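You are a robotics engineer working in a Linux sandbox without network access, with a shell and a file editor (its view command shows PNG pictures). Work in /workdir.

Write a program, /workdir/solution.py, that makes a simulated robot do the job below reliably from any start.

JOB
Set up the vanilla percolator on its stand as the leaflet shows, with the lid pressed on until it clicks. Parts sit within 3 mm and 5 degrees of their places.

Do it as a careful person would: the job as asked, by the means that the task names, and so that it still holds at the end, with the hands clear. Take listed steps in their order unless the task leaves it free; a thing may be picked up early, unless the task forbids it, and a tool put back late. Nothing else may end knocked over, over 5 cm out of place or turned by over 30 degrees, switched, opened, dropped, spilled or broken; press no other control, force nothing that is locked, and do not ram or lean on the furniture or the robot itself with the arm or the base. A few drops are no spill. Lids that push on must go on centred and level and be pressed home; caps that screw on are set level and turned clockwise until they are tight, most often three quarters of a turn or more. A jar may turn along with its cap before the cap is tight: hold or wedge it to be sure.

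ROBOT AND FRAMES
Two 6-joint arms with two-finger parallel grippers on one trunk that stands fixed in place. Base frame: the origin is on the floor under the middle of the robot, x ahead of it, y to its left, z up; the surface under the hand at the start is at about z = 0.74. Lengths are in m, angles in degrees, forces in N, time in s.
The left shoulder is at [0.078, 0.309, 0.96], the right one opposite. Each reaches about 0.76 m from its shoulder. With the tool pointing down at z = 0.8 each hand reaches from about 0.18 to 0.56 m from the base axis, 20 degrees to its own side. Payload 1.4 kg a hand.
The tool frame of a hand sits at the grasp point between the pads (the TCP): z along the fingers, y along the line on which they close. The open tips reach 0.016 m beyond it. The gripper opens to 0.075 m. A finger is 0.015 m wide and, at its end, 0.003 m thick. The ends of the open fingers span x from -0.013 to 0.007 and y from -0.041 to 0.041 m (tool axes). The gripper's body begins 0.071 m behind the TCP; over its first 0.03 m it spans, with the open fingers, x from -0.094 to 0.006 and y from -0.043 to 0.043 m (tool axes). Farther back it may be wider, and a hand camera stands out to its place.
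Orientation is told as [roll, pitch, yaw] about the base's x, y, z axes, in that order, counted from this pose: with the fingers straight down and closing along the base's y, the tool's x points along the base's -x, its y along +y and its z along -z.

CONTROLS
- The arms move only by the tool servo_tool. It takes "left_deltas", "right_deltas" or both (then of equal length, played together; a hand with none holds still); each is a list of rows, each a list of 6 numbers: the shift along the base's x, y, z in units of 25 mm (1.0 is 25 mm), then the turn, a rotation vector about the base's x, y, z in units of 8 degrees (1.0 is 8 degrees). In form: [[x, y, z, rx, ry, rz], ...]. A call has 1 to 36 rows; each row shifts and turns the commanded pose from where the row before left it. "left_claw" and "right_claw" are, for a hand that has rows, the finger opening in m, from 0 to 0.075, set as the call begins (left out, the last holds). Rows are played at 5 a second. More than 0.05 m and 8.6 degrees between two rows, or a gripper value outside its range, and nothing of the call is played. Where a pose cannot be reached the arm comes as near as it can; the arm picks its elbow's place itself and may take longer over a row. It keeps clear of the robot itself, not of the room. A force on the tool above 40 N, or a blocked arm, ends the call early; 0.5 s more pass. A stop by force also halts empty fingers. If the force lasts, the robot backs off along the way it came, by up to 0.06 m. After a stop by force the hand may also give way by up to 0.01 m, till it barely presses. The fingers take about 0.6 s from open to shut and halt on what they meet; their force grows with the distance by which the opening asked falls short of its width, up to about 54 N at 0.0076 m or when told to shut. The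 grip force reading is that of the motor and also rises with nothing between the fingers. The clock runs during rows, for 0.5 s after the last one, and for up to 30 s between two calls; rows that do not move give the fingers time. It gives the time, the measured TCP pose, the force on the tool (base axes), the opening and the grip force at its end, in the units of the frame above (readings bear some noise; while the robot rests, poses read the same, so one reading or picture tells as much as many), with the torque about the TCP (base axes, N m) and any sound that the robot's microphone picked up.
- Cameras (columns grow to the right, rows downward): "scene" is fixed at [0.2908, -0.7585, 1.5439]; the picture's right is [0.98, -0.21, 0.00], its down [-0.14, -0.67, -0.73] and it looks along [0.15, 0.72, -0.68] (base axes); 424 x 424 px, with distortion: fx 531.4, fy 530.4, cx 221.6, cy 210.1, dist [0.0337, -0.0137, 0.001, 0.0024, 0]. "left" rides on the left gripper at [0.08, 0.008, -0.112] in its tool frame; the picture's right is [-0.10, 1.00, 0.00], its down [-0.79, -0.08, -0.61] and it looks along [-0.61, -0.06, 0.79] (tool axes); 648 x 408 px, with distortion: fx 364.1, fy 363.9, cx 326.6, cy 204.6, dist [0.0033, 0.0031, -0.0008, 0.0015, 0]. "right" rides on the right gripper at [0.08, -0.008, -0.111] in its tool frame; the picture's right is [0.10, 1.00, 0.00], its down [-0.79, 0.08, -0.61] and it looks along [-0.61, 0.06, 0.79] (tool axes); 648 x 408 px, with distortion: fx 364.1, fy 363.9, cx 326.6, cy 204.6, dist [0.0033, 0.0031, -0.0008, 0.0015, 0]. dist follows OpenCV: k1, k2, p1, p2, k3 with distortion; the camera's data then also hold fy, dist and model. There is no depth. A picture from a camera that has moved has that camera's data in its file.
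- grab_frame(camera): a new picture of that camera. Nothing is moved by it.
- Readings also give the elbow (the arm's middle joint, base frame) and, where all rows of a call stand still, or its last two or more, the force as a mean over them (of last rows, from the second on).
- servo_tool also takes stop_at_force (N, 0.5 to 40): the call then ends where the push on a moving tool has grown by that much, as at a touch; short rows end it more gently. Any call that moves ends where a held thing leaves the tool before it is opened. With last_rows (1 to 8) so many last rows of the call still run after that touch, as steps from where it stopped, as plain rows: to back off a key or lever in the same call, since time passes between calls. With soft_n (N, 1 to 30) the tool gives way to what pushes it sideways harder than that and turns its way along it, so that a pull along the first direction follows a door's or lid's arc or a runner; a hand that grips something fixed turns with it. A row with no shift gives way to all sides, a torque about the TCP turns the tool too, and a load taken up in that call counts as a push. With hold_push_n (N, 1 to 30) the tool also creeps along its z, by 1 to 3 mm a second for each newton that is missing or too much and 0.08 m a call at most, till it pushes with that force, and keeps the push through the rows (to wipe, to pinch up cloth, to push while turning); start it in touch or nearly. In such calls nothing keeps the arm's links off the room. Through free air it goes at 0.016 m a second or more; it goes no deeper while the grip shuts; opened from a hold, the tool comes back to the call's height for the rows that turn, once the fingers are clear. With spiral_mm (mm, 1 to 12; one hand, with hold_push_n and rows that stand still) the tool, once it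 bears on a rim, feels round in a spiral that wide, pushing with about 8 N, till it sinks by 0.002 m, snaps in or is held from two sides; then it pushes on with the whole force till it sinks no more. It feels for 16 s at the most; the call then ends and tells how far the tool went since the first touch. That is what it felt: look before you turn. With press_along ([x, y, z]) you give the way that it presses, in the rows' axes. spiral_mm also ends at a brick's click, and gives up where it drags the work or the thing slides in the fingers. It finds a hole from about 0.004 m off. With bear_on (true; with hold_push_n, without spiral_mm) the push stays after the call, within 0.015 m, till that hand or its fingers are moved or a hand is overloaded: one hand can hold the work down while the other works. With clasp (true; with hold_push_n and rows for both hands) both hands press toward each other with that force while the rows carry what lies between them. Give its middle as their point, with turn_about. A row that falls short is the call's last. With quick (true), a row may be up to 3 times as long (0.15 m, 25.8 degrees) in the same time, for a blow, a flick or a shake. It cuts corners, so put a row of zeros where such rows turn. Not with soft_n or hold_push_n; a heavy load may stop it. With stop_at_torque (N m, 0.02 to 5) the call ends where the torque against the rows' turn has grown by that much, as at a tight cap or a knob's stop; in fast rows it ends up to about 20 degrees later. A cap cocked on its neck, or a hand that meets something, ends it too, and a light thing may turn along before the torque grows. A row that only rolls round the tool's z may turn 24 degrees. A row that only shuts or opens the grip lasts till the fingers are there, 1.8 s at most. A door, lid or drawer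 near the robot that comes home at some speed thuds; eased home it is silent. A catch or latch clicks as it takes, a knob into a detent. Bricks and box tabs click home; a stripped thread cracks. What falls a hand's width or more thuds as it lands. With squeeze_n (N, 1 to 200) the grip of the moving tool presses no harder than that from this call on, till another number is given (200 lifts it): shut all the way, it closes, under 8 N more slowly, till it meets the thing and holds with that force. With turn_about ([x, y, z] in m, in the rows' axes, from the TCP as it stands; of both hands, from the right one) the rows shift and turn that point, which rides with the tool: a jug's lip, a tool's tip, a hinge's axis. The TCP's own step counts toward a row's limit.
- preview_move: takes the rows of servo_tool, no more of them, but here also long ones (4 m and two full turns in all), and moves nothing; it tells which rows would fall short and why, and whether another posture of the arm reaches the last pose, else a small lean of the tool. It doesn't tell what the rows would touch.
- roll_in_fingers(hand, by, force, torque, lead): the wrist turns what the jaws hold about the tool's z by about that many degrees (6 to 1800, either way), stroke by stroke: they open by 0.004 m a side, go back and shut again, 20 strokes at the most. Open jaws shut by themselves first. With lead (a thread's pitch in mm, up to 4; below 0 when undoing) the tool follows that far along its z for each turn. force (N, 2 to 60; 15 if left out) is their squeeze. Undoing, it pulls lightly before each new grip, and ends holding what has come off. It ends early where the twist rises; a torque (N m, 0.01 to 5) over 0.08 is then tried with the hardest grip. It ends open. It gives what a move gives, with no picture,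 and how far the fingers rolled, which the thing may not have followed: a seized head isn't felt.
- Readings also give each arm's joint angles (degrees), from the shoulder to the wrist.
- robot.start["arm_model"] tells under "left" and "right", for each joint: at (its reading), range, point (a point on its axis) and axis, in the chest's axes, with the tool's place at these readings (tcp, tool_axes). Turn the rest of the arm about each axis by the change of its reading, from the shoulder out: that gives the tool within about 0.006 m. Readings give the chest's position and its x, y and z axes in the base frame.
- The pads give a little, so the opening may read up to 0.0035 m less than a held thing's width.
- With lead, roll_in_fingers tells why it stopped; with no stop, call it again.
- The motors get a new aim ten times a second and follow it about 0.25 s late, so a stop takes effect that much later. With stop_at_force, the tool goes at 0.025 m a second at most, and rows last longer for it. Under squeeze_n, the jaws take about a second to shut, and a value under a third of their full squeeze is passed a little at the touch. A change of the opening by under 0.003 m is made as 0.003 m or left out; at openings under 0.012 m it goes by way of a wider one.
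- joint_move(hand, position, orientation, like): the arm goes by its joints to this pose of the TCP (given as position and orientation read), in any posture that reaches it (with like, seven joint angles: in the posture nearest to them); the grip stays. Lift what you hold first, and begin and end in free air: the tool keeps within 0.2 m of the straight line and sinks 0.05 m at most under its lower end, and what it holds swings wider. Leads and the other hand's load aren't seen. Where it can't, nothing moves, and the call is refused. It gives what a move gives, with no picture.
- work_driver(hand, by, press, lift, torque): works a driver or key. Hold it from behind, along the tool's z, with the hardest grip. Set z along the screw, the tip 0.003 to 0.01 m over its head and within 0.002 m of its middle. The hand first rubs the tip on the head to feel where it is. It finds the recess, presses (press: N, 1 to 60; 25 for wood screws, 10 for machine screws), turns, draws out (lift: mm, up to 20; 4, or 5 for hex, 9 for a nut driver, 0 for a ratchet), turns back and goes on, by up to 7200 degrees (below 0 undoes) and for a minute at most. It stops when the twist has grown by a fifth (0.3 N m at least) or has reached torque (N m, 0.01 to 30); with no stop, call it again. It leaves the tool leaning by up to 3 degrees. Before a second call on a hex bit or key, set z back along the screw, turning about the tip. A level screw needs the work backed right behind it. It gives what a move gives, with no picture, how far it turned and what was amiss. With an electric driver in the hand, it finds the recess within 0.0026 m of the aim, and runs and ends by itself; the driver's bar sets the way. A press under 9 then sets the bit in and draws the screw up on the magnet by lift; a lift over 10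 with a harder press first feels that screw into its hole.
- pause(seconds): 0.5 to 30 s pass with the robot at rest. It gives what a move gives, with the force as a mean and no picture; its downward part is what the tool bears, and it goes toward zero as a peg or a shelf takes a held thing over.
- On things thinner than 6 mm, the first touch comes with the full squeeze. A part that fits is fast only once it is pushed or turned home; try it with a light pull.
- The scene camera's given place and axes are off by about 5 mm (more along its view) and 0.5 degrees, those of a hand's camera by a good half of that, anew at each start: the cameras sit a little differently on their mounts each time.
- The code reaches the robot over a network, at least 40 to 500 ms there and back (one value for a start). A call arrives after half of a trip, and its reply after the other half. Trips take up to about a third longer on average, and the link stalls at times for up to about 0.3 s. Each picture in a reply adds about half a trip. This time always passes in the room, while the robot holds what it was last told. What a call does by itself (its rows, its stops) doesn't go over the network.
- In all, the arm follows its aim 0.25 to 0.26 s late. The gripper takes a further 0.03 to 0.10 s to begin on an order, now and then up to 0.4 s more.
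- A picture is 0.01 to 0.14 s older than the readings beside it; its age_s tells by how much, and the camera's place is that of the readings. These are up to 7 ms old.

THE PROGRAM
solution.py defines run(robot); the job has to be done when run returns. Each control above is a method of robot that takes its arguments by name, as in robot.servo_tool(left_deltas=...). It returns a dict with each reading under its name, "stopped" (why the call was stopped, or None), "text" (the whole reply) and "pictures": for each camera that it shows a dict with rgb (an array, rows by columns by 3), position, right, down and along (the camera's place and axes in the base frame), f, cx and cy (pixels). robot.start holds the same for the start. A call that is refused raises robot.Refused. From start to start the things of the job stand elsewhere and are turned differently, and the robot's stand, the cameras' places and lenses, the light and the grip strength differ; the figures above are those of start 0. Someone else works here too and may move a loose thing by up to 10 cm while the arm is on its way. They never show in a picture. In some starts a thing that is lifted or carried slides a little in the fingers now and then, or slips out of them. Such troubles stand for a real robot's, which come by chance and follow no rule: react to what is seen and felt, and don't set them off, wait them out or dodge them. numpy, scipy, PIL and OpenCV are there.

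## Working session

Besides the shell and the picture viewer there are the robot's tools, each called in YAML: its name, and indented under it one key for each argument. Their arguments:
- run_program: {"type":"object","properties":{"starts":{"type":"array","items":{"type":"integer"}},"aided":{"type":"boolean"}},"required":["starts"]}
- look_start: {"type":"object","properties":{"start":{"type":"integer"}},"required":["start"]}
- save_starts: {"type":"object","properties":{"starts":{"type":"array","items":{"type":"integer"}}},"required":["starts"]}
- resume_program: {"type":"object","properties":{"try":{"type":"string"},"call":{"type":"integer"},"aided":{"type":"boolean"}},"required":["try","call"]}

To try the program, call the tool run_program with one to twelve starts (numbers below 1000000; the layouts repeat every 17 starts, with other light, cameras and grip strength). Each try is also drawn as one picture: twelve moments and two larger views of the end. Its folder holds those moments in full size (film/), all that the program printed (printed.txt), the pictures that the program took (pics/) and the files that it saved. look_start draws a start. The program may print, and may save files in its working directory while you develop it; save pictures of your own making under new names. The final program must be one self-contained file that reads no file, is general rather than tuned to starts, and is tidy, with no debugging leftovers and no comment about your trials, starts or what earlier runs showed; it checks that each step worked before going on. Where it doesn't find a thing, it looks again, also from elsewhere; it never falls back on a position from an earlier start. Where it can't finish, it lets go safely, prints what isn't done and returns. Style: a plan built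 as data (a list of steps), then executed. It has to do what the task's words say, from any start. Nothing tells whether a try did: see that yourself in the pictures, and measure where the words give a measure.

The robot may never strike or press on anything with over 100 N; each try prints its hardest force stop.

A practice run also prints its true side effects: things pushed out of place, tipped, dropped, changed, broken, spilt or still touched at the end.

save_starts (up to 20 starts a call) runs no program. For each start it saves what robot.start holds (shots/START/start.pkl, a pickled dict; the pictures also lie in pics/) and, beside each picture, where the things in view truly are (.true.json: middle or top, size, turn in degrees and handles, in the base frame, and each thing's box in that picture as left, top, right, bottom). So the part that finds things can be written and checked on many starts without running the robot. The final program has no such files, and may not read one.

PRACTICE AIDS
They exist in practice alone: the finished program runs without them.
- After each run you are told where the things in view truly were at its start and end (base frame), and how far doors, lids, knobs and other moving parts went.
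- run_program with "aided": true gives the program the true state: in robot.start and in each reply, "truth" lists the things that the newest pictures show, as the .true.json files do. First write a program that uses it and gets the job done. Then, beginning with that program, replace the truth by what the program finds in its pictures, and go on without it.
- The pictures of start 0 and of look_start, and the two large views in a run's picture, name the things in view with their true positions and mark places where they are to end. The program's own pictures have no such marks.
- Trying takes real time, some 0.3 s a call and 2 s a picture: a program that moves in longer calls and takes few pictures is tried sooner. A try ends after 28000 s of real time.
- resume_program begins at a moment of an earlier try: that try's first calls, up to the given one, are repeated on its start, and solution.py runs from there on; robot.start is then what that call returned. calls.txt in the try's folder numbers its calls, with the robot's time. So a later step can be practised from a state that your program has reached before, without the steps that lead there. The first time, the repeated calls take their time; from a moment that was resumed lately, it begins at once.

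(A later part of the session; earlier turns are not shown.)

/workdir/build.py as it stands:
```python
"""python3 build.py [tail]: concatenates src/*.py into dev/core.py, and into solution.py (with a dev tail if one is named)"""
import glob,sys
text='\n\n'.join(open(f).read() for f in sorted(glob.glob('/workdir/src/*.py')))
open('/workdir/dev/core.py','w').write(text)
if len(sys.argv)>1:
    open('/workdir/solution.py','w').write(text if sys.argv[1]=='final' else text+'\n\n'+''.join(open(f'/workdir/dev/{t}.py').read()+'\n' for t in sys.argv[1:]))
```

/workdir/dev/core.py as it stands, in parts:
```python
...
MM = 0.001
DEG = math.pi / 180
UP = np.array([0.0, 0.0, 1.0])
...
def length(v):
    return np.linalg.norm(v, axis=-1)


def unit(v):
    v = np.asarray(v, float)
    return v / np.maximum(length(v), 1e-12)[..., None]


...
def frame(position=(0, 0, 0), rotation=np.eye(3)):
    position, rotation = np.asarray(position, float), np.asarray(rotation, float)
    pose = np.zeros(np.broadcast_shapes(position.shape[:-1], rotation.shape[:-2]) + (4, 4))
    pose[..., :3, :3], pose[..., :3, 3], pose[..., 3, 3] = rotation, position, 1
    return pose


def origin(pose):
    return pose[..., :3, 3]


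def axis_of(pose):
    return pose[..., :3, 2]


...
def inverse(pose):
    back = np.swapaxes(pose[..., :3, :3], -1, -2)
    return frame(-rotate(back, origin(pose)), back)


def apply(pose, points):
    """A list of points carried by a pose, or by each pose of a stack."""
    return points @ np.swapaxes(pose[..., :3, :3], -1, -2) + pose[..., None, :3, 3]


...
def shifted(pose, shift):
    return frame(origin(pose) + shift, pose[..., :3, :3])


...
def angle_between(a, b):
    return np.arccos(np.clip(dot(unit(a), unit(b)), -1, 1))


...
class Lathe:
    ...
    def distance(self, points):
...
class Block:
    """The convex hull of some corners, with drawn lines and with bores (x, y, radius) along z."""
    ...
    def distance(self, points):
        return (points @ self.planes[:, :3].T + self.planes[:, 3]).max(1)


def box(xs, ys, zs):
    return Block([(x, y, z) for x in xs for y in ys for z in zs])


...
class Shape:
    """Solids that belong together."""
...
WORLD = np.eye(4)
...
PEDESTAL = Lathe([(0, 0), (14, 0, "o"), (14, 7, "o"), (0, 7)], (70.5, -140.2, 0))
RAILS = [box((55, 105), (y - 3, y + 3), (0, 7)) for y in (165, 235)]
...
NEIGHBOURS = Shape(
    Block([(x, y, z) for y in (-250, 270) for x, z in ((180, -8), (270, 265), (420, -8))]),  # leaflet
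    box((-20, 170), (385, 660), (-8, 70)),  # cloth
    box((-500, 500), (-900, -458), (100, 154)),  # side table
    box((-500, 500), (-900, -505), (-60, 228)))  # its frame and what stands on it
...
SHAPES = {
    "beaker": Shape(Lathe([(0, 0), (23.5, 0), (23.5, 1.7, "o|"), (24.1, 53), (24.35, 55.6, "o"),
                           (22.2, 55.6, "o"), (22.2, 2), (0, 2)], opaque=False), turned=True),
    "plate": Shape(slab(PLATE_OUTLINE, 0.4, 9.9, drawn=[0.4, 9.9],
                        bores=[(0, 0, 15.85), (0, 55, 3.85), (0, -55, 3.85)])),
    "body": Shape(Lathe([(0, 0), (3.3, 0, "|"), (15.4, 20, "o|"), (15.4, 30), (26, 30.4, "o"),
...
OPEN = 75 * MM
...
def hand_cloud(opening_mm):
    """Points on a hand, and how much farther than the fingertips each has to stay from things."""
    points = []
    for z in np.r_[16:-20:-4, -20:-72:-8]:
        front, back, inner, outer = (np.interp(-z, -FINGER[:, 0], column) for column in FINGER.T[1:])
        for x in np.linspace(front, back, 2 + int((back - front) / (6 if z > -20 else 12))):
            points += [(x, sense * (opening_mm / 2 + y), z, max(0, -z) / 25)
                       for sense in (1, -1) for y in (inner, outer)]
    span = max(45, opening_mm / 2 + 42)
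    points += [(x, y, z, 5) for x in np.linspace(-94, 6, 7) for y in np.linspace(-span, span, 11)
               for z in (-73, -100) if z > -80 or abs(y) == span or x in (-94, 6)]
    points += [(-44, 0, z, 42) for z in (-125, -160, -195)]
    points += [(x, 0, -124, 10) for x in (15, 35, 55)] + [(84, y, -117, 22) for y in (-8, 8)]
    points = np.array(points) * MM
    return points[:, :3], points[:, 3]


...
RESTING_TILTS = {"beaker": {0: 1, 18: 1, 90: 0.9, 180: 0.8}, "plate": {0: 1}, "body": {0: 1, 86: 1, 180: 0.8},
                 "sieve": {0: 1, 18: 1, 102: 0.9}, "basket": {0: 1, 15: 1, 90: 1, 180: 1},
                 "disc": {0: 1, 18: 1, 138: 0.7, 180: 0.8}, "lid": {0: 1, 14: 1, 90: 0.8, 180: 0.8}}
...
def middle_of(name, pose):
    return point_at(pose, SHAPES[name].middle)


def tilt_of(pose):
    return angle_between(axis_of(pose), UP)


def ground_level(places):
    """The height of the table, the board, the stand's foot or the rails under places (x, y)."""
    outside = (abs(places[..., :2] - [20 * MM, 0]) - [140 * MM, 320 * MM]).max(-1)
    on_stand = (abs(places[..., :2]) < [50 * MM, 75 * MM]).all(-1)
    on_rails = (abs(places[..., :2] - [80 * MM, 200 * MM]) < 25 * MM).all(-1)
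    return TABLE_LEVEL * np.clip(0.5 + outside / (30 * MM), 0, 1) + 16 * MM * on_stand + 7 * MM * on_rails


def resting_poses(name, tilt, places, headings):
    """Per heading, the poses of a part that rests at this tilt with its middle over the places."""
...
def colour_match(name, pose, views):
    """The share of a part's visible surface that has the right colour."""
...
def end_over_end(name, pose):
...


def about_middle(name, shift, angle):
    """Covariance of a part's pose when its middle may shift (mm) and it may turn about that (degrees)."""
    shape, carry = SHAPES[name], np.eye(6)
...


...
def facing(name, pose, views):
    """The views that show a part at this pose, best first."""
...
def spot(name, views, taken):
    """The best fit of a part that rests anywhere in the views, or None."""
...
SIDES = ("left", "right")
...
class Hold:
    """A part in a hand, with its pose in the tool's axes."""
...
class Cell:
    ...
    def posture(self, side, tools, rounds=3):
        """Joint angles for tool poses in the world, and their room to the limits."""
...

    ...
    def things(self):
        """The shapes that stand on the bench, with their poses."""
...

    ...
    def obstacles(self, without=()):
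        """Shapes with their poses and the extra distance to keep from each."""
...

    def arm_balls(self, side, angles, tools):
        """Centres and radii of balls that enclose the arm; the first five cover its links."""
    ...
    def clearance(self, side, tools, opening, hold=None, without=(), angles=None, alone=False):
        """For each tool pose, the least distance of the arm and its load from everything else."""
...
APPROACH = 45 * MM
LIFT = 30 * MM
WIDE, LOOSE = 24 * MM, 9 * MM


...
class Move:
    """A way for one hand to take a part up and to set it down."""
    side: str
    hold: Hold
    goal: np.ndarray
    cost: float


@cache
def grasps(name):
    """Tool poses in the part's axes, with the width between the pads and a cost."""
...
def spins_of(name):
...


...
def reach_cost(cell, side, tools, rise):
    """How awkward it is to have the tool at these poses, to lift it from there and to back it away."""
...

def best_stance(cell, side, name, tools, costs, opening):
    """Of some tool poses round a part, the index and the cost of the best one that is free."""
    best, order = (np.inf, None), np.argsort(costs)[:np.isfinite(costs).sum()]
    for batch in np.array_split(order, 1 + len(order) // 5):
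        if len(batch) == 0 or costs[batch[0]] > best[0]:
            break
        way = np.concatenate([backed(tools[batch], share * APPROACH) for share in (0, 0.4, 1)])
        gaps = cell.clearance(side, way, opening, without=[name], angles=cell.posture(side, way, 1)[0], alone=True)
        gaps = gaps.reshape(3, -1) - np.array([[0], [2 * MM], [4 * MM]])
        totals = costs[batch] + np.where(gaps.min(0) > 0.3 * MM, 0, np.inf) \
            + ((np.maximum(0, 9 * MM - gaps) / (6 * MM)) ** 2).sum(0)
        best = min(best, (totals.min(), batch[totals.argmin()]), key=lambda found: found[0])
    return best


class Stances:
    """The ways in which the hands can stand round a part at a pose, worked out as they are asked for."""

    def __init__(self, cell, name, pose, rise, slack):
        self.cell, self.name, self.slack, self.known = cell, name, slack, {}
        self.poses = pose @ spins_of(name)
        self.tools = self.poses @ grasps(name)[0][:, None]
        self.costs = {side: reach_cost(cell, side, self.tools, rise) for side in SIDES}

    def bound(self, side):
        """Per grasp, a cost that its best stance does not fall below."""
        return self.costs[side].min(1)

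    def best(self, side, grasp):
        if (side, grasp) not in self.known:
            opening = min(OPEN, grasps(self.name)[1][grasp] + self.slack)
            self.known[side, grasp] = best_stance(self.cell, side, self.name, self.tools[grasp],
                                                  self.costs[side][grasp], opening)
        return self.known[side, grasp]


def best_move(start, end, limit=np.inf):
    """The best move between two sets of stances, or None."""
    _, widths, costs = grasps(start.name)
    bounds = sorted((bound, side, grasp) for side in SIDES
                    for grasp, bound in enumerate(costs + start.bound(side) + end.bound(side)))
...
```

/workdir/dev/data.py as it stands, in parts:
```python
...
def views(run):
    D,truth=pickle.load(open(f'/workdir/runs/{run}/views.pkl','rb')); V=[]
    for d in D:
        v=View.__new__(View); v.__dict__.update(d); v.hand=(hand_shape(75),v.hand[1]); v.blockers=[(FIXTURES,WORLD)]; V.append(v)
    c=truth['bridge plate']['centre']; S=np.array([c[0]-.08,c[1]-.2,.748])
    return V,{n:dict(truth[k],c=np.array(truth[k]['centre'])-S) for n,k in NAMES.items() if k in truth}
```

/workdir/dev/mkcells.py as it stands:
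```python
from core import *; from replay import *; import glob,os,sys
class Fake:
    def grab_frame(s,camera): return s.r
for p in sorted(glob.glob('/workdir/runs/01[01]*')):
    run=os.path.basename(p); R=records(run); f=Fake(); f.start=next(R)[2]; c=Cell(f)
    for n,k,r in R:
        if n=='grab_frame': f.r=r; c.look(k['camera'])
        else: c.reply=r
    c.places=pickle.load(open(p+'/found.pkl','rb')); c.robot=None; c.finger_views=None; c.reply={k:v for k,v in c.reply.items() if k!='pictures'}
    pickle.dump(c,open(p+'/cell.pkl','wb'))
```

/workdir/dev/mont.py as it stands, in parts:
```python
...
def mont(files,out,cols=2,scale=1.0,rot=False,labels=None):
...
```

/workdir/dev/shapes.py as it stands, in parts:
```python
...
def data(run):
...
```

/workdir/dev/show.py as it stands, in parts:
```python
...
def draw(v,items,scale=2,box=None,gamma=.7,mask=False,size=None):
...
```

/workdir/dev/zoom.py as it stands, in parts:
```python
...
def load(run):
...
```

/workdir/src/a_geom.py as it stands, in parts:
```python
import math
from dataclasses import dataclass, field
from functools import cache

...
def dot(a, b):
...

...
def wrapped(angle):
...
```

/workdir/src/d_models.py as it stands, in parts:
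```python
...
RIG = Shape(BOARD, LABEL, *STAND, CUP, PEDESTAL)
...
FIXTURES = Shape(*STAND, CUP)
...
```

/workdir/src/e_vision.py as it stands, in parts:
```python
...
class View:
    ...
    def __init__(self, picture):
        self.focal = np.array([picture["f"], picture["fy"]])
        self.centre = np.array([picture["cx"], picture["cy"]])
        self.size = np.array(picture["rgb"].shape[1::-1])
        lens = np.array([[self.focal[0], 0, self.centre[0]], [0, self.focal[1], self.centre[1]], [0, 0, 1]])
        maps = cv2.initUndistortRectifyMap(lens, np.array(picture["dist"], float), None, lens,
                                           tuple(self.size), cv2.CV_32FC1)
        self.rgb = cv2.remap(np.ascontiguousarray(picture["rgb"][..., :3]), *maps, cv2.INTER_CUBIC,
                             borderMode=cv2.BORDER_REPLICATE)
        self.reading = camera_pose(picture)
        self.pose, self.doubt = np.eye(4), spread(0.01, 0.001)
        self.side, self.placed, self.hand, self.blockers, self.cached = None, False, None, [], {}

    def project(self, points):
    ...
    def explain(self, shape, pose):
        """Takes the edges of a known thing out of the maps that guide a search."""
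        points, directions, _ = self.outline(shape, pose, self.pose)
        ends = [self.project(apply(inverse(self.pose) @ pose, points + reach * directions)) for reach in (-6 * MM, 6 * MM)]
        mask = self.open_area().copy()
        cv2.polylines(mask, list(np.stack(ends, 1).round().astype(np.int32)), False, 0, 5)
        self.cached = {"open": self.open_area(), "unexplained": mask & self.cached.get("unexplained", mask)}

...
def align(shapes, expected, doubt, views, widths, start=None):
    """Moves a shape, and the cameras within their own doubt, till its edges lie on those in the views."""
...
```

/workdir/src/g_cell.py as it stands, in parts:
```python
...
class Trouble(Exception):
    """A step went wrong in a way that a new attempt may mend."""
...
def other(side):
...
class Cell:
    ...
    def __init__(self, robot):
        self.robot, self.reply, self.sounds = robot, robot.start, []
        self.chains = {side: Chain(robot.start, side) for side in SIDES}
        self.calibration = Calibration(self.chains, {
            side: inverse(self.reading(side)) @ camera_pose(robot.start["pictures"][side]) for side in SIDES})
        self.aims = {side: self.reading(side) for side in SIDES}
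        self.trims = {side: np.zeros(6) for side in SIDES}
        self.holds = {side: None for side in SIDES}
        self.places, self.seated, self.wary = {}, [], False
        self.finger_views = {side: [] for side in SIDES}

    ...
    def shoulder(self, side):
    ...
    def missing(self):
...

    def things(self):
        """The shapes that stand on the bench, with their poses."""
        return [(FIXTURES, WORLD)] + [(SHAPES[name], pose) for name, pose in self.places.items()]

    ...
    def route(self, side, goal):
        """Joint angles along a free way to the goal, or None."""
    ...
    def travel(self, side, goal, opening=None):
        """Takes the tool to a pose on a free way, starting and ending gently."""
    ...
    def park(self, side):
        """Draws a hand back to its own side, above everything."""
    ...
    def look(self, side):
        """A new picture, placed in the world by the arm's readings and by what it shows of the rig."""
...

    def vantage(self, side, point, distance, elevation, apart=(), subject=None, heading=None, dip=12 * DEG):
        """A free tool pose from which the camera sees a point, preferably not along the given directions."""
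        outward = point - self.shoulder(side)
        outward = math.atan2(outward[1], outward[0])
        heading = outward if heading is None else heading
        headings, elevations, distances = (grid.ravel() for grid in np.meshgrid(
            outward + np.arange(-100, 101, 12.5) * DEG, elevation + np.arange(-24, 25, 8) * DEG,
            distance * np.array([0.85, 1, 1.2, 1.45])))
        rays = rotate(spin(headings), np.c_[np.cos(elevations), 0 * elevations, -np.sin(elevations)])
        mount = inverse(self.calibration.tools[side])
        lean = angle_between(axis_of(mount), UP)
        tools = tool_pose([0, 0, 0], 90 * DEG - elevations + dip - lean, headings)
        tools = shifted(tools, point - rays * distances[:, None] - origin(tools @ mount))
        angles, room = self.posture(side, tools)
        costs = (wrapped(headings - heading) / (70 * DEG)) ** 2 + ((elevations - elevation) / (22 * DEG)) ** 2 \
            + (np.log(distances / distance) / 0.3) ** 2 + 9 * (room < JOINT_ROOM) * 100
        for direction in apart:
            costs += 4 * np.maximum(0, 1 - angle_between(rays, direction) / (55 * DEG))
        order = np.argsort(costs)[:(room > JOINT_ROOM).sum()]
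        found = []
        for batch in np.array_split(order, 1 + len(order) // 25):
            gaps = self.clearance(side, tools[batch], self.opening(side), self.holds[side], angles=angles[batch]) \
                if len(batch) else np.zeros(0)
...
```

```bash
cd /workdir && python3 - <<'E'
p='/workdir/src/d_models.py'; s=open(p).read()
s=s.replace('''    points += [(x, 0, -124, 10) for x in (15, 35, 55)] + [(84, y, -117, 22) for y in (-8, 8)]
''','''    points += [(x, 0, -124, 10) for x in (15, 35, 55)]
    points += [(80 + 0.61 * back + 0.79 * out, y, -112 - 0.79 * back + 0.61 * out, 4.5)  # the camera
               for back in (-1, 12, 25) for out in (-13, 0, 13) for y in (-21, -7, 7, 21)]
''')
s=s.replace('''    box((-20, 170), (385, 660), (-8, 70)),  # cloth''','''    Block([(x, y, z) for x in (-20, 170) for y, z in ((385, -8), (385, 25), (450, 70), (660, 70), (660, -8))]),  # cloth''')
open(p,'w').write(s)
p='/workdir/src/i_plan.py'; s=open(p).read()
a=s.index('def best_stance'); 
s=s[:a]+'''def best_stance(cell, side, name, tools, costs, opening):
    """Of some tool poses round a part, the best free one: its cost, its index and the way out from it."""
    best, order = (np.inf, None, None), np.argsort(costs)[:np.isfinite(costs).sum()]
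    for batch in np.array_split(order, 1 + len(order) // 4):
        for upward in (0, 1):
            if len(batch) == 0 or costs[batch[0]] + 0.2 * upward > best[0]:
                break
            ways = APPROACH * unit(upward * UP - (1 - 0.8 * upward) * axis_of(tools[batch]))
            poses = np.concatenate([shifted(tools[batch], share * ways) for share in (0, 0.4, 1)])
            gaps = cell.clearance(side, poses, opening, without=[name], alone=True,
                                  angles=cell.posture(side, poses, 1)[0]).reshape(3, -1) - [[0], [MM], [3 * MM]]
            totals = costs[batch] + 0.2 * upward + np.where(gaps.min(0) > 0.3 * MM, 0, np.inf) \\
                + ((np.maximum(0, 9 * MM - gaps) / (6 * MM)) ** 2).sum(0)
            index = totals.argmin()
            best = min(best, (totals[index], batch[index], ways[index]), key=lambda found: found[0])
    return best


class Stances:
    """The ways in which the hands can stand round a part at a pose, worked out as they are asked for."""

    def __init__(self, cell, name, pose, rise=LIFT, slack=WIDE):
        self.cell, self.name, self.pose, self.slack, self.known = cell, name, pose, slack, {}
        self.tools = pose @ spins_of(name) @ grasps(name)[0][:, None]
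        self.costs = {side: reach_cost(cell, side, self.tools, rise) for side in SIDES}

    def bound(self, side):
        """Per grasp, a cost that its best stance does not fall below."""
        return self.costs[side].min(1)

    def best(self, side, grasp):
        if (side, grasp) not in self.known:
            opening = min(OPEN, grasps(self.name)[1][grasp] + self.slack)
            self.known[side, grasp] = best_stance(self.cell, side, self.name, self.tools[grasp],
                                                  self.costs[side][grasp], opening)
        return self.known[side, grasp]


def best_move(start, end, limit=COST_LIMIT):
    """The best move between two sets of stances, or None."""
    _, widths, costs = grasps(start.name)
    bounds = sorted((bound, side, grasp) for side in SIDES
                    for grasp, bound in enumerate(costs + start.bound(side) + end.bound(side)))
    best = None
    for bound, side, grasp in bounds:
        if bound >= limit:
            break
        first, taken, way_in = start.best(side, grasp)
        second, left, way_out = end.best(side, grasp) if first < limit else (np.inf, None, None)
        if costs[grasp] + first + second < limit:
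            limit = costs[grasp] + first + second
            grip = inverse(start.tools[grasp, taken]) @ start.pose
            best = Move(side, Hold(start.name, grip, widths[grasp]), end.tools[grasp, left] @ grip,
                        way_in, way_out, limit)
    return best


def free_rests(cell, name, tilts):
    """Poses in which a part could rest on flat, free ground; the handiest first."""
    pose, found = cell.places[name], []
    places = np.mgrid[-220:101:40, -280:281:40].reshape(2, -1).T * MM
    others = [(shape, place) for shape, place in cell.things() if shape is not SHAPES[name]]
    others += [(Shape(PEDESTAL, *RAILS), WORLD), (NEIGHBOURS, WORLD)]
    for tilt in tilts:
        headings = np.arange(0, 360, 30 if tilt or not SHAPES[name].turned else 360) * DEG
        for rest in resting_poses(name, tilt, places, headings).reshape(-1, 4, 4):
            cloud = apply(rest, SHAPES[name].cloud[::4])
            room = min(shape.distance(apply(inverse(place), cloud), 60 * MM).min() for shape, place in others)
            if np.ptp(ground_level(cloud)) < 1.5 * MM and room > 25 * MM:
                middle = middle_of(name, rest)
                found.append((length(middle - middle_of(name, pose)) + 0.5 * length(middle - [-0.08, 0, 0])
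                              + 0.08 * angle_between(axis_of(rest), [1, 0, 0]) - 3 * room + tilt * MM, rest))
    return [rest for _, rest in sorted(found, key=lambda item: item[0])]


def best_relay(cell, start, end):
    """A move to a place from which the part can better be taken on, or None."""
    name, tilt = start.name, tilt_of(start.pose) / DEG
    tilts = [rest for rest in RESTING_TILTS[name] if rest == 0 or 60 < rest < min(tilt + 30, 120)]
    rests = free_rests(cell, name, tilts)
    best, fallback, limit = None, None, 2 * COST_LIMIT
    for tried, rest in enumerate(rests[:30] + rests[30::max(1, len(rests) // 60)]):
        between_stops = Stances(cell, name, rest)
        first = best_move(start, between_stops, min(limit, COST_LIMIT))
        second = first and best_move(between_stops, end, min(limit - first.cost, COST_LIMIT))
        if second:
            best, limit = first, first.cost + second.cost
        elif first and not fallback and angle_between(axis_of(rest), axis_of(start.pose)) > 50 * DEG:
            fallback = first
        if best and limit < 4 + 0.25 * tried:
            break
    return best or fallback
'''
s=s.replace('''WIDE, LOOSE = 24 * MM, 9 * MM
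''','''WIDE, LOOSE = 24 * MM, 14 * MM
COST_LIMIT = 14
''').replace('''    goal: np.ndarray
    cost: float''','''    goal: np.ndarray
    way_in: np.ndarray  # from the grip to where the hand waits before it
    way_out: np.ndarray  # from the goal to where the hand is clear of the part
    cost: float''')
open(p,'w').write(s)
E
cat > dev/t10.py <<'E'
from core import *; import pickle,glob,sys,time
SEAT=dict(beaker=(16.5,20.8),plate=(85,103),body=(65,95),sieve=(98,155),basket=(108,180),disc=(166,180),lid=(145,180))
def txt(n,m):
    T=inverse(m.hold.grip); al=angle_between(axis_of(T),-UP)/DEG*np.sign(-T[2,0])
    return '%s %s a%.0f c%.1f'%(n[:3],m.side[0],al,m.cost)
for a in sys.argv[1:]:
    c=pickle.load(open(glob.glob(f'/workdir/runs/01[01]_start{a}')[0]+'/cell.pkl','rb')); o=[]; t=time.time(); first=dict(c.places)
    for n,(z,e) in SEAT.items():
        seat=frame([0,0,z*MM]); B=Stances(c,n,seat,(e-z+14)*MM,LOOSE); m=best_move(Stances(c,n,c.places[n]),B)
        if m:
            if m.cost>2.5: o.append(txt(n,m))
        if not m or m.cost>5:
            now=c.places; c.places=first; m=best_relay(c,Stances(c,n,c.places[n]),B); c.places=now
            o.append('RELAY '+(txt(n,m)+' to %s %s'%((middle_of(n,m.goal)*1e3).round(),axis_of(m.goal).round(1)) if m else n+' NONE'))
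        c.places[n]=frame([0,0,(102 if n=='basket' else z)*MM])
    print(int(a)%17,' | '.join(o),'%.0fs'%(time.time()-t))
E
python3 build.py; cd dev; export OMP_NUM_THREADS=1 OPENBLAS_NUM_THREADS=1; (python3 t10.py 34 35 36 37 38 39 40 41 > /tmp/a.txt & python3 t10.py 42 43 44 45 46 47 49 50 > /tmp/b.txt; wait); cat /tmp/a.txt /tmp/b.txt
```

```text
0 dis l a45 c4.4 2s
1 RELAY dis r a38 c1.5 to [100.  40.   6.] [-0. -0.  1.] 3s
2 bas r a-60 c4.8 3s
3 RELAY body NONE 10s
4 RELAY bas r a120 c1.9 to [ -60. -280.   22.] [ 1. -0.  0.] | RELAY dis r a45 c2.1 to [100.  -0.   6.] [-0.  0.  1.] 3s
5 RELAY dis l a52 c3.1 to [100.  80.   6.] [-0. -0.  1.] 2s
6  3s
7  2s
8  3s
9  2s
10  2s
11  2s
12  3s
13 RELAY bas r a120 c2.0 to [ -60. -280.   22.] [ 1. -0.  0.] 4s
15  2s
16 pla l a45 c3.0 | dis l a52 c2.8 2s
```

```bash
cd /workdir && python3 - <<'E'
p='/workdir/src/i_plan.py'; s=open(p).read()
s=s.replace('''    others = [(shape, place)''','''    places = places[(places[:, 0] < -90 * MM) | (abs(places[:, 1]) > 150 * MM)]
    others = [(shape, place)''')
open(p,'w').write(s)
E
python3 build.py; cd dev; cat > t12.py <<'E'
from core import *; import pickle,glob,sys,time
np.set_printoptions(precision=2,suppress=True,linewidth=200)
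c=pickle.load(open(glob.glob(f'/workdir/runs/01[01]_start37')[0]+'/cell.pkl','rb')); n='body'
print({k:(middle_of(k,p)*1e3).round() for k,p in c.places.items()},axis_of(c.places[n]))
A=Stances(c,n,c.places[n]); names=['ground','fixt','neigh','trunk']+[k for k in c.places if k!=n]; s='left'; k0=0
for g in np.argsort(A.bound(s))[:8]:
    k=A.costs[s][g].argmin(); G=A.tools[g,k]; T=grasps(n)[0][g]
    op=OPEN; P,M=hand_cloud(75); b,r=c.arm_balls(s,c.posture(s,G)[0],G); P=np.vstack([apply(G,P),b[:5]]); M=np.r_[M,r[:5]]; o=[]
    for nm,(sh,po,keep) in zip(names,c.obstacles([n])):
        d=sh.distance(apply(inverse(po),P),.1+M)-M-keep; i=d.argmin()
        if d[i]<.003: o.append('%s %.0f %s'%(nm,d[i]*1e3,(P[i]*1e3).round()))
    print(round(angle_between(axis_of(T),-UP)/DEG*np.sign(-T[2,0])),origin(T)[2].round(3),'c%.1f'%A.costs[s][g,k],A.best(s,g)[0],*o)
from data import *
V,T=views('010_start37'); mont([draw(v,[(SHAPES[n],c.places[n])],1) for v in (V[8],V[9],V[10],V[0])],'../pics/m.png',2)
E
python3 t12.py
```

```text
{'plate': array([ 80., 200.,  13.]), 'basket': array([  32., -245.,   33.]), 'disc': array([  82., -122.,   11.]), 'lid': array([ 138., -285.,   28.]), 'sieve': array([ -97., -142.,   41.]), 'body': array([ -8., 401.,  18.]), 'beaker': array([-135.,  190.,   25.])} [-0.38  0.92  0.04]
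-90 0.041 c0.1 inf neigh -30 [ 26. 417.  16.]
-82 0.043 c0.1 inf neigh -30 [ 30. 419.  19.]
-90 0.055 c0.1 inf neigh -35 [ 26. 432.  21.]
-82 0.057 c0.2 inf neigh -34 [ 24. 432.  20.]
-98 0.053 c0.2 inf neigh -34 [ 26. 430.  22.]
-75 0.045 c0.2 inf neigh -28 [ 28. 417.  20.]
-75 0.059 c0.2 inf neigh -34 [ 22. 430.  22.]
-90 0.086 c0.2 inf neigh -42 [ 17. 456.  28.]
```

View /workdir/pics/m.png

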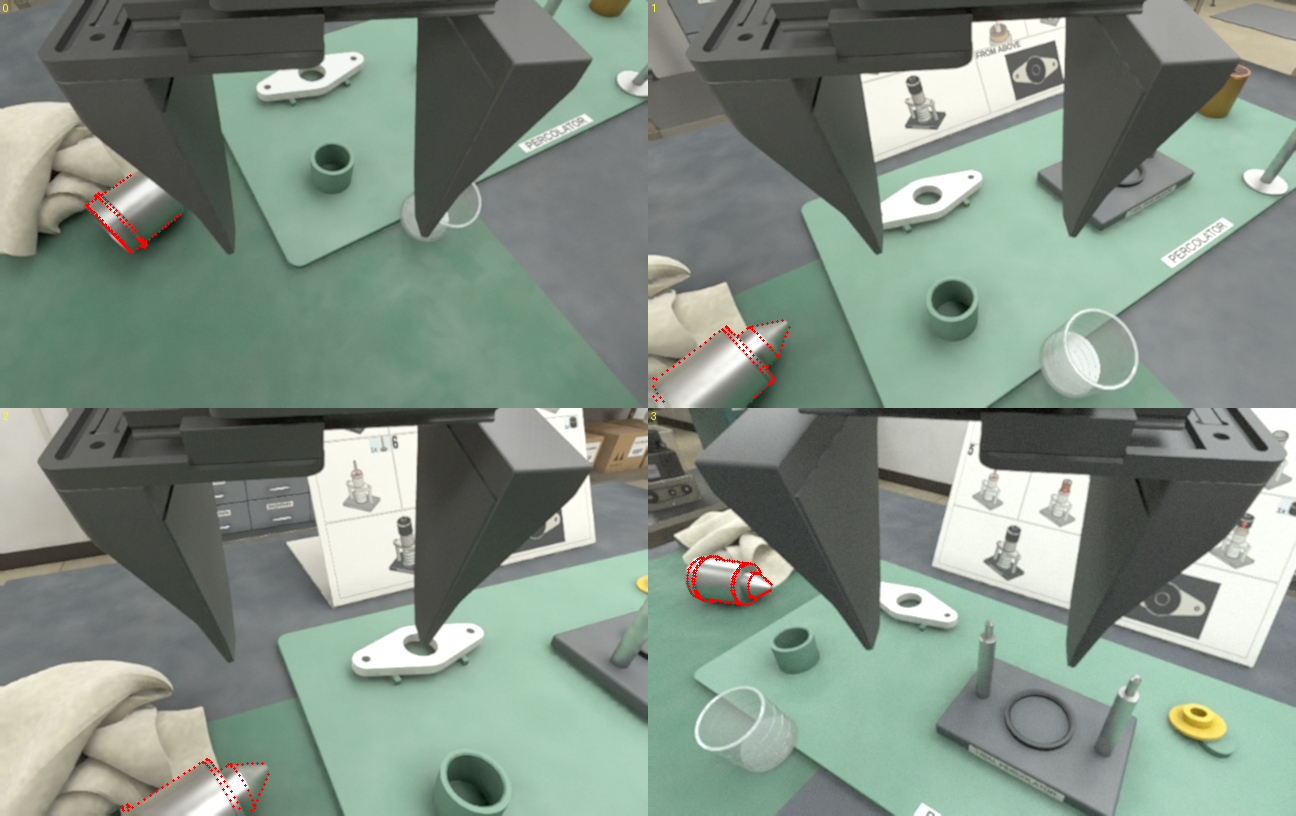

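```bash
cd /workdir && python3 - <<'E'
p='/workdir/src/d_models.py'; s=open(p).read()
a=s.index('    Block([(x, y, z) for x in (-20, 170)'); b=s.index('\n',a)
s=s[:a]+'''    Block([(x, y, -8) for x in (32, 150) for y in (412, 650)]
          + [(x, y, 45) for x in (58, 120) for y in (470, 600)]),  # the heap of cloth'''+s[b:]
open(p,'w').write(s)
p='/workdir/src/e_vision.py'; s=open(p).read()
s=s.replace('''        """Takes the edges of a known thing out of the maps that guide a search."""
        points,''','''        """Takes the edges of a known thing out of the maps that guide a search."""
        if shape in self.explained:
            return
        self.explained.append(shape)
        self.blockers = self.blockers + [(shape, pose)] * shape.turned
        points,''')
s=s.replace('''        self.side, self.placed, self.hand, self.blockers, self.cached = None, False, None, [], {}
''','''        self.side, self.placed, self.hand = None, False, None
        self.blockers, self.explained, self.cached = [], [], {}
''')
open(p,'w').write(s)
p='/workdir/dev/data.py'; s=open(p).read(); s=s.replace("v.blockers=[(FIXTURES,WORLD)];","v.blockers=[(FIXTURES,WORLD)]; v.explained=[];"); open(p,'w').write(s)
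E
cat > src/h_search.py <<'E'
# ---------------------------------------------------------------- keeping track of the parts

SEARCH_ORDER = ("plate", "basket", "disc", "lid", "sieve", "body", "beaker")
# Where the left hand looks to see its half of the bench (x, y, distance in mm; elevation in degrees).
LOOKOUTS = [(0, 0, 360, 48), (-140, 110, 290, 70), (-140, 320, 290, 70), (-30, 230, 310, 55),
            (60, 330, 310, 48), (90, 70, 300, 45)]
CLEAR, DIM = 0.53, 0.36


def look_at(cell, side, point, distance, elevation, **options):
    """A view of a point from well above the things on the bench, or None."""
    cell.park(other(side))
    with cell.warily():
        tool = cell.vantage(side, point, distance, elevation, **options)
        if tool is None or cell.route(side, tool) is None:
            return None
        cell.travel(side, tool, OPEN)
    view = cell.look(side)
    return view if view.placed else None


def sides_near(cell, point):
    return sorted(SIDES, key=lambda side: length(point - cell.shoulder(side)))


def bearing(view, point):
    return unit(point - origin(view.pose))


def identify(cell, views):
    """Enters the missing parts that the views show clearly, and returns points where others may be."""
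    hints = []
    for name in [name for name in SEARCH_ORDER if name in cell.missing()]:
        for view in views:
            for shape, pose in [(RIG, WORLD)] + cell.things()[1:]:
                view.explain(shape, pose)
        fit = spot(name, views, cell.things())
        if fit and fit.quality > CLEAR and fit.matched.sum() > 70 and (fit.cover > 0.3).sum() > 1:
            cell.places[name] = fit.pose
        elif fit and fit.quality > DIM:
            hints.append(middle_of(name, fit.pose))
    for view in views:
        view.cached.clear()
    return hints


def look_round(cell, point, views, count):
    """Adds views of a point, from other directions than the views so far."""
    for side in [sides_near(cell, point)[0]] * count + sides_near(cell, point)[1:]:
        apart = [bearing(view, point) for view in views if len(facing("disc", frame(point), [view]))]
        view = look_at(cell, side, point, 0.28, 58 * DEG, apart=apart[-3:]) if count else None
        if view:
            views.append(view)
            count -= 1


def search(cell, near=None):
    """Looks for all missing parts: first round a point, if one is given, then all over the bench."""
    for attempt in range(3):
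        views = []
        if near is not None and attempt == 0:
            look_round(cell, near * [1, 1, 0] + UP * 0.02, views, 2)
        else:
            for side, sense in (("right", -1), ("left", 1)):
                for x, y, distance, elevation in LOOKOUTS:
                    point = np.array([x, sense * y, 15]) * MM
                    apart = [bearing(view, point) for view in views[-1:]] * (attempt == 2)
                    views.append(look_at(cell, side, point, distance * MM, elevation * DEG, apart=apart))
            views = [view for view in views if view]
        for hint in identify(cell, views) + [None]:
            if not cell.missing():
                return
            if hint is not None:
                look_round(cell, hint, views, 2)
                identify(cell, views[-2:] + facing("disc", frame(hint), views[:-2])[:2])
    raise Trouble(f"cannot find the {' and the '.join(cell.missing())}")


def refit(name, pose, views, shift=2.0, angle=3.0):
    widths = [8, 6, 4, 4, 2.5, 1.5, 1, 1] if shift > 2.5 else [4, 2.5, 2.5, 1.5, 1, 1]
    return align(SHAPES[name], pose, about_middle(name, shift, angle), views, widths)


def review(cell, view):
    """Raises Trouble if the view shows that a loose part is no longer where it was."""
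    for name in [name for name in cell.places if name not in cell.seated]:
        if facing(name, cell.places[name], [view]):
            fit = refit(name, cell.places[name], [view])
            if fit.cover[0] > 0.55 and fit.shown[0] > 40 and fit.quality < 0.3:
                cell.lose(name)
    if cell.missing():
        raise Trouble(f"the {cell.missing()[0]} has been moved")


def check_ends(cell):
    """Looks along the axis of a lying basket to tell its filled end from its bottom."""
    pose, views = cell.places["basket"], []
    middle = middle_of("basket", pose)
    for side in sides_near(cell, middle):
        along = axis_of(pose) * np.sign(dot(axis_of(pose), middle - cell.shoulder(side)))
        for sense in (1, -1):
            view = look_at(cell, side, middle, 0.25, 42 * DEG, heading=math.atan2(*(sense * along)[1::-1]), pull=6)
            if view:
                review(cell, view)
                views.append(view)
                pose = refit("basket", pose, views).pose
                ways = pose, end_over_end("basket", pose)
                matches = [colour_match("basket", way, views) for way in ways]
                cell.places["basket"] = ways[np.argmax(matches)]
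                if abs(matches[0] - matches[1]) > 0.2:
                    return
E
python3 - <<'E'
p='/workdir/src/g_cell.py'; s=open(p).read()
s=s.replace('''    def things(self):''','''    def lose(self, name):
        """Forgets where a part is, but for a point at which to begin the search."""
        if name in self.places:
            self.trail = middle_of(name, self.places.pop(name))
        for side, hold in self.holds.items():
            if hold and hold.name == name:
                self.trail, self.holds[side] = origin(self.tool(side)), None

    @contextmanager
    def warily(self):
        """Keeps the hands above the height of anything that may have been moved."""
        self.wary = True
        try:
            yield
        finally:
            self.wary = False

    def things(self):''')
s=s.replace("self.places, self.seated, self.wary = {}, [], False","self.places, self.seated, self.trail, self.wary = {}, [], None, False")
s=s.replace("heading=None, dip=12 * DEG):","heading=None, pull=1):").replace("90 * DEG - elevations + dip - lean","102 * DEG - elevations - lean")
s=s.replace("costs = (wrapped(headings - heading) / (70 * DEG)) ** 2 +","costs = pull * (wrapped(headings - heading) / (70 * DEG)) ** 2 +")
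open(p,'w').write(s)
p='/workdir/src/a_geom.py'; s=open(p).read()
s=s.replace("from dataclasses import dataclass, field\n","from contextlib import contextmanager\nfrom dataclasses import dataclass\n")
open(p,'w').write(s)
E
python3 build.py; cd dev; export OMP_NUM_THREADS=1 OPENBLAS_NUM_THREADS=1; python3 mkcells.py; python3 t10.py 35 37 38 39
```

```text
1 RELAY dis r a30 c1.2 to [-180.   -0.   -2.] [-0.  0.  1.] 3s
3  2s
4 RELAY bas r a120 c1.9 to [ -60. -280.   22.] [ 1. -0.  0.] | RELAY dis r a45 c2.1 to [-20. 160.   6.] [0. 0. 1.] 3s
5 RELAY dis l a52 c2.6 to [-180.   -0.   -2.] [-0. -0.  1.] 2s
```

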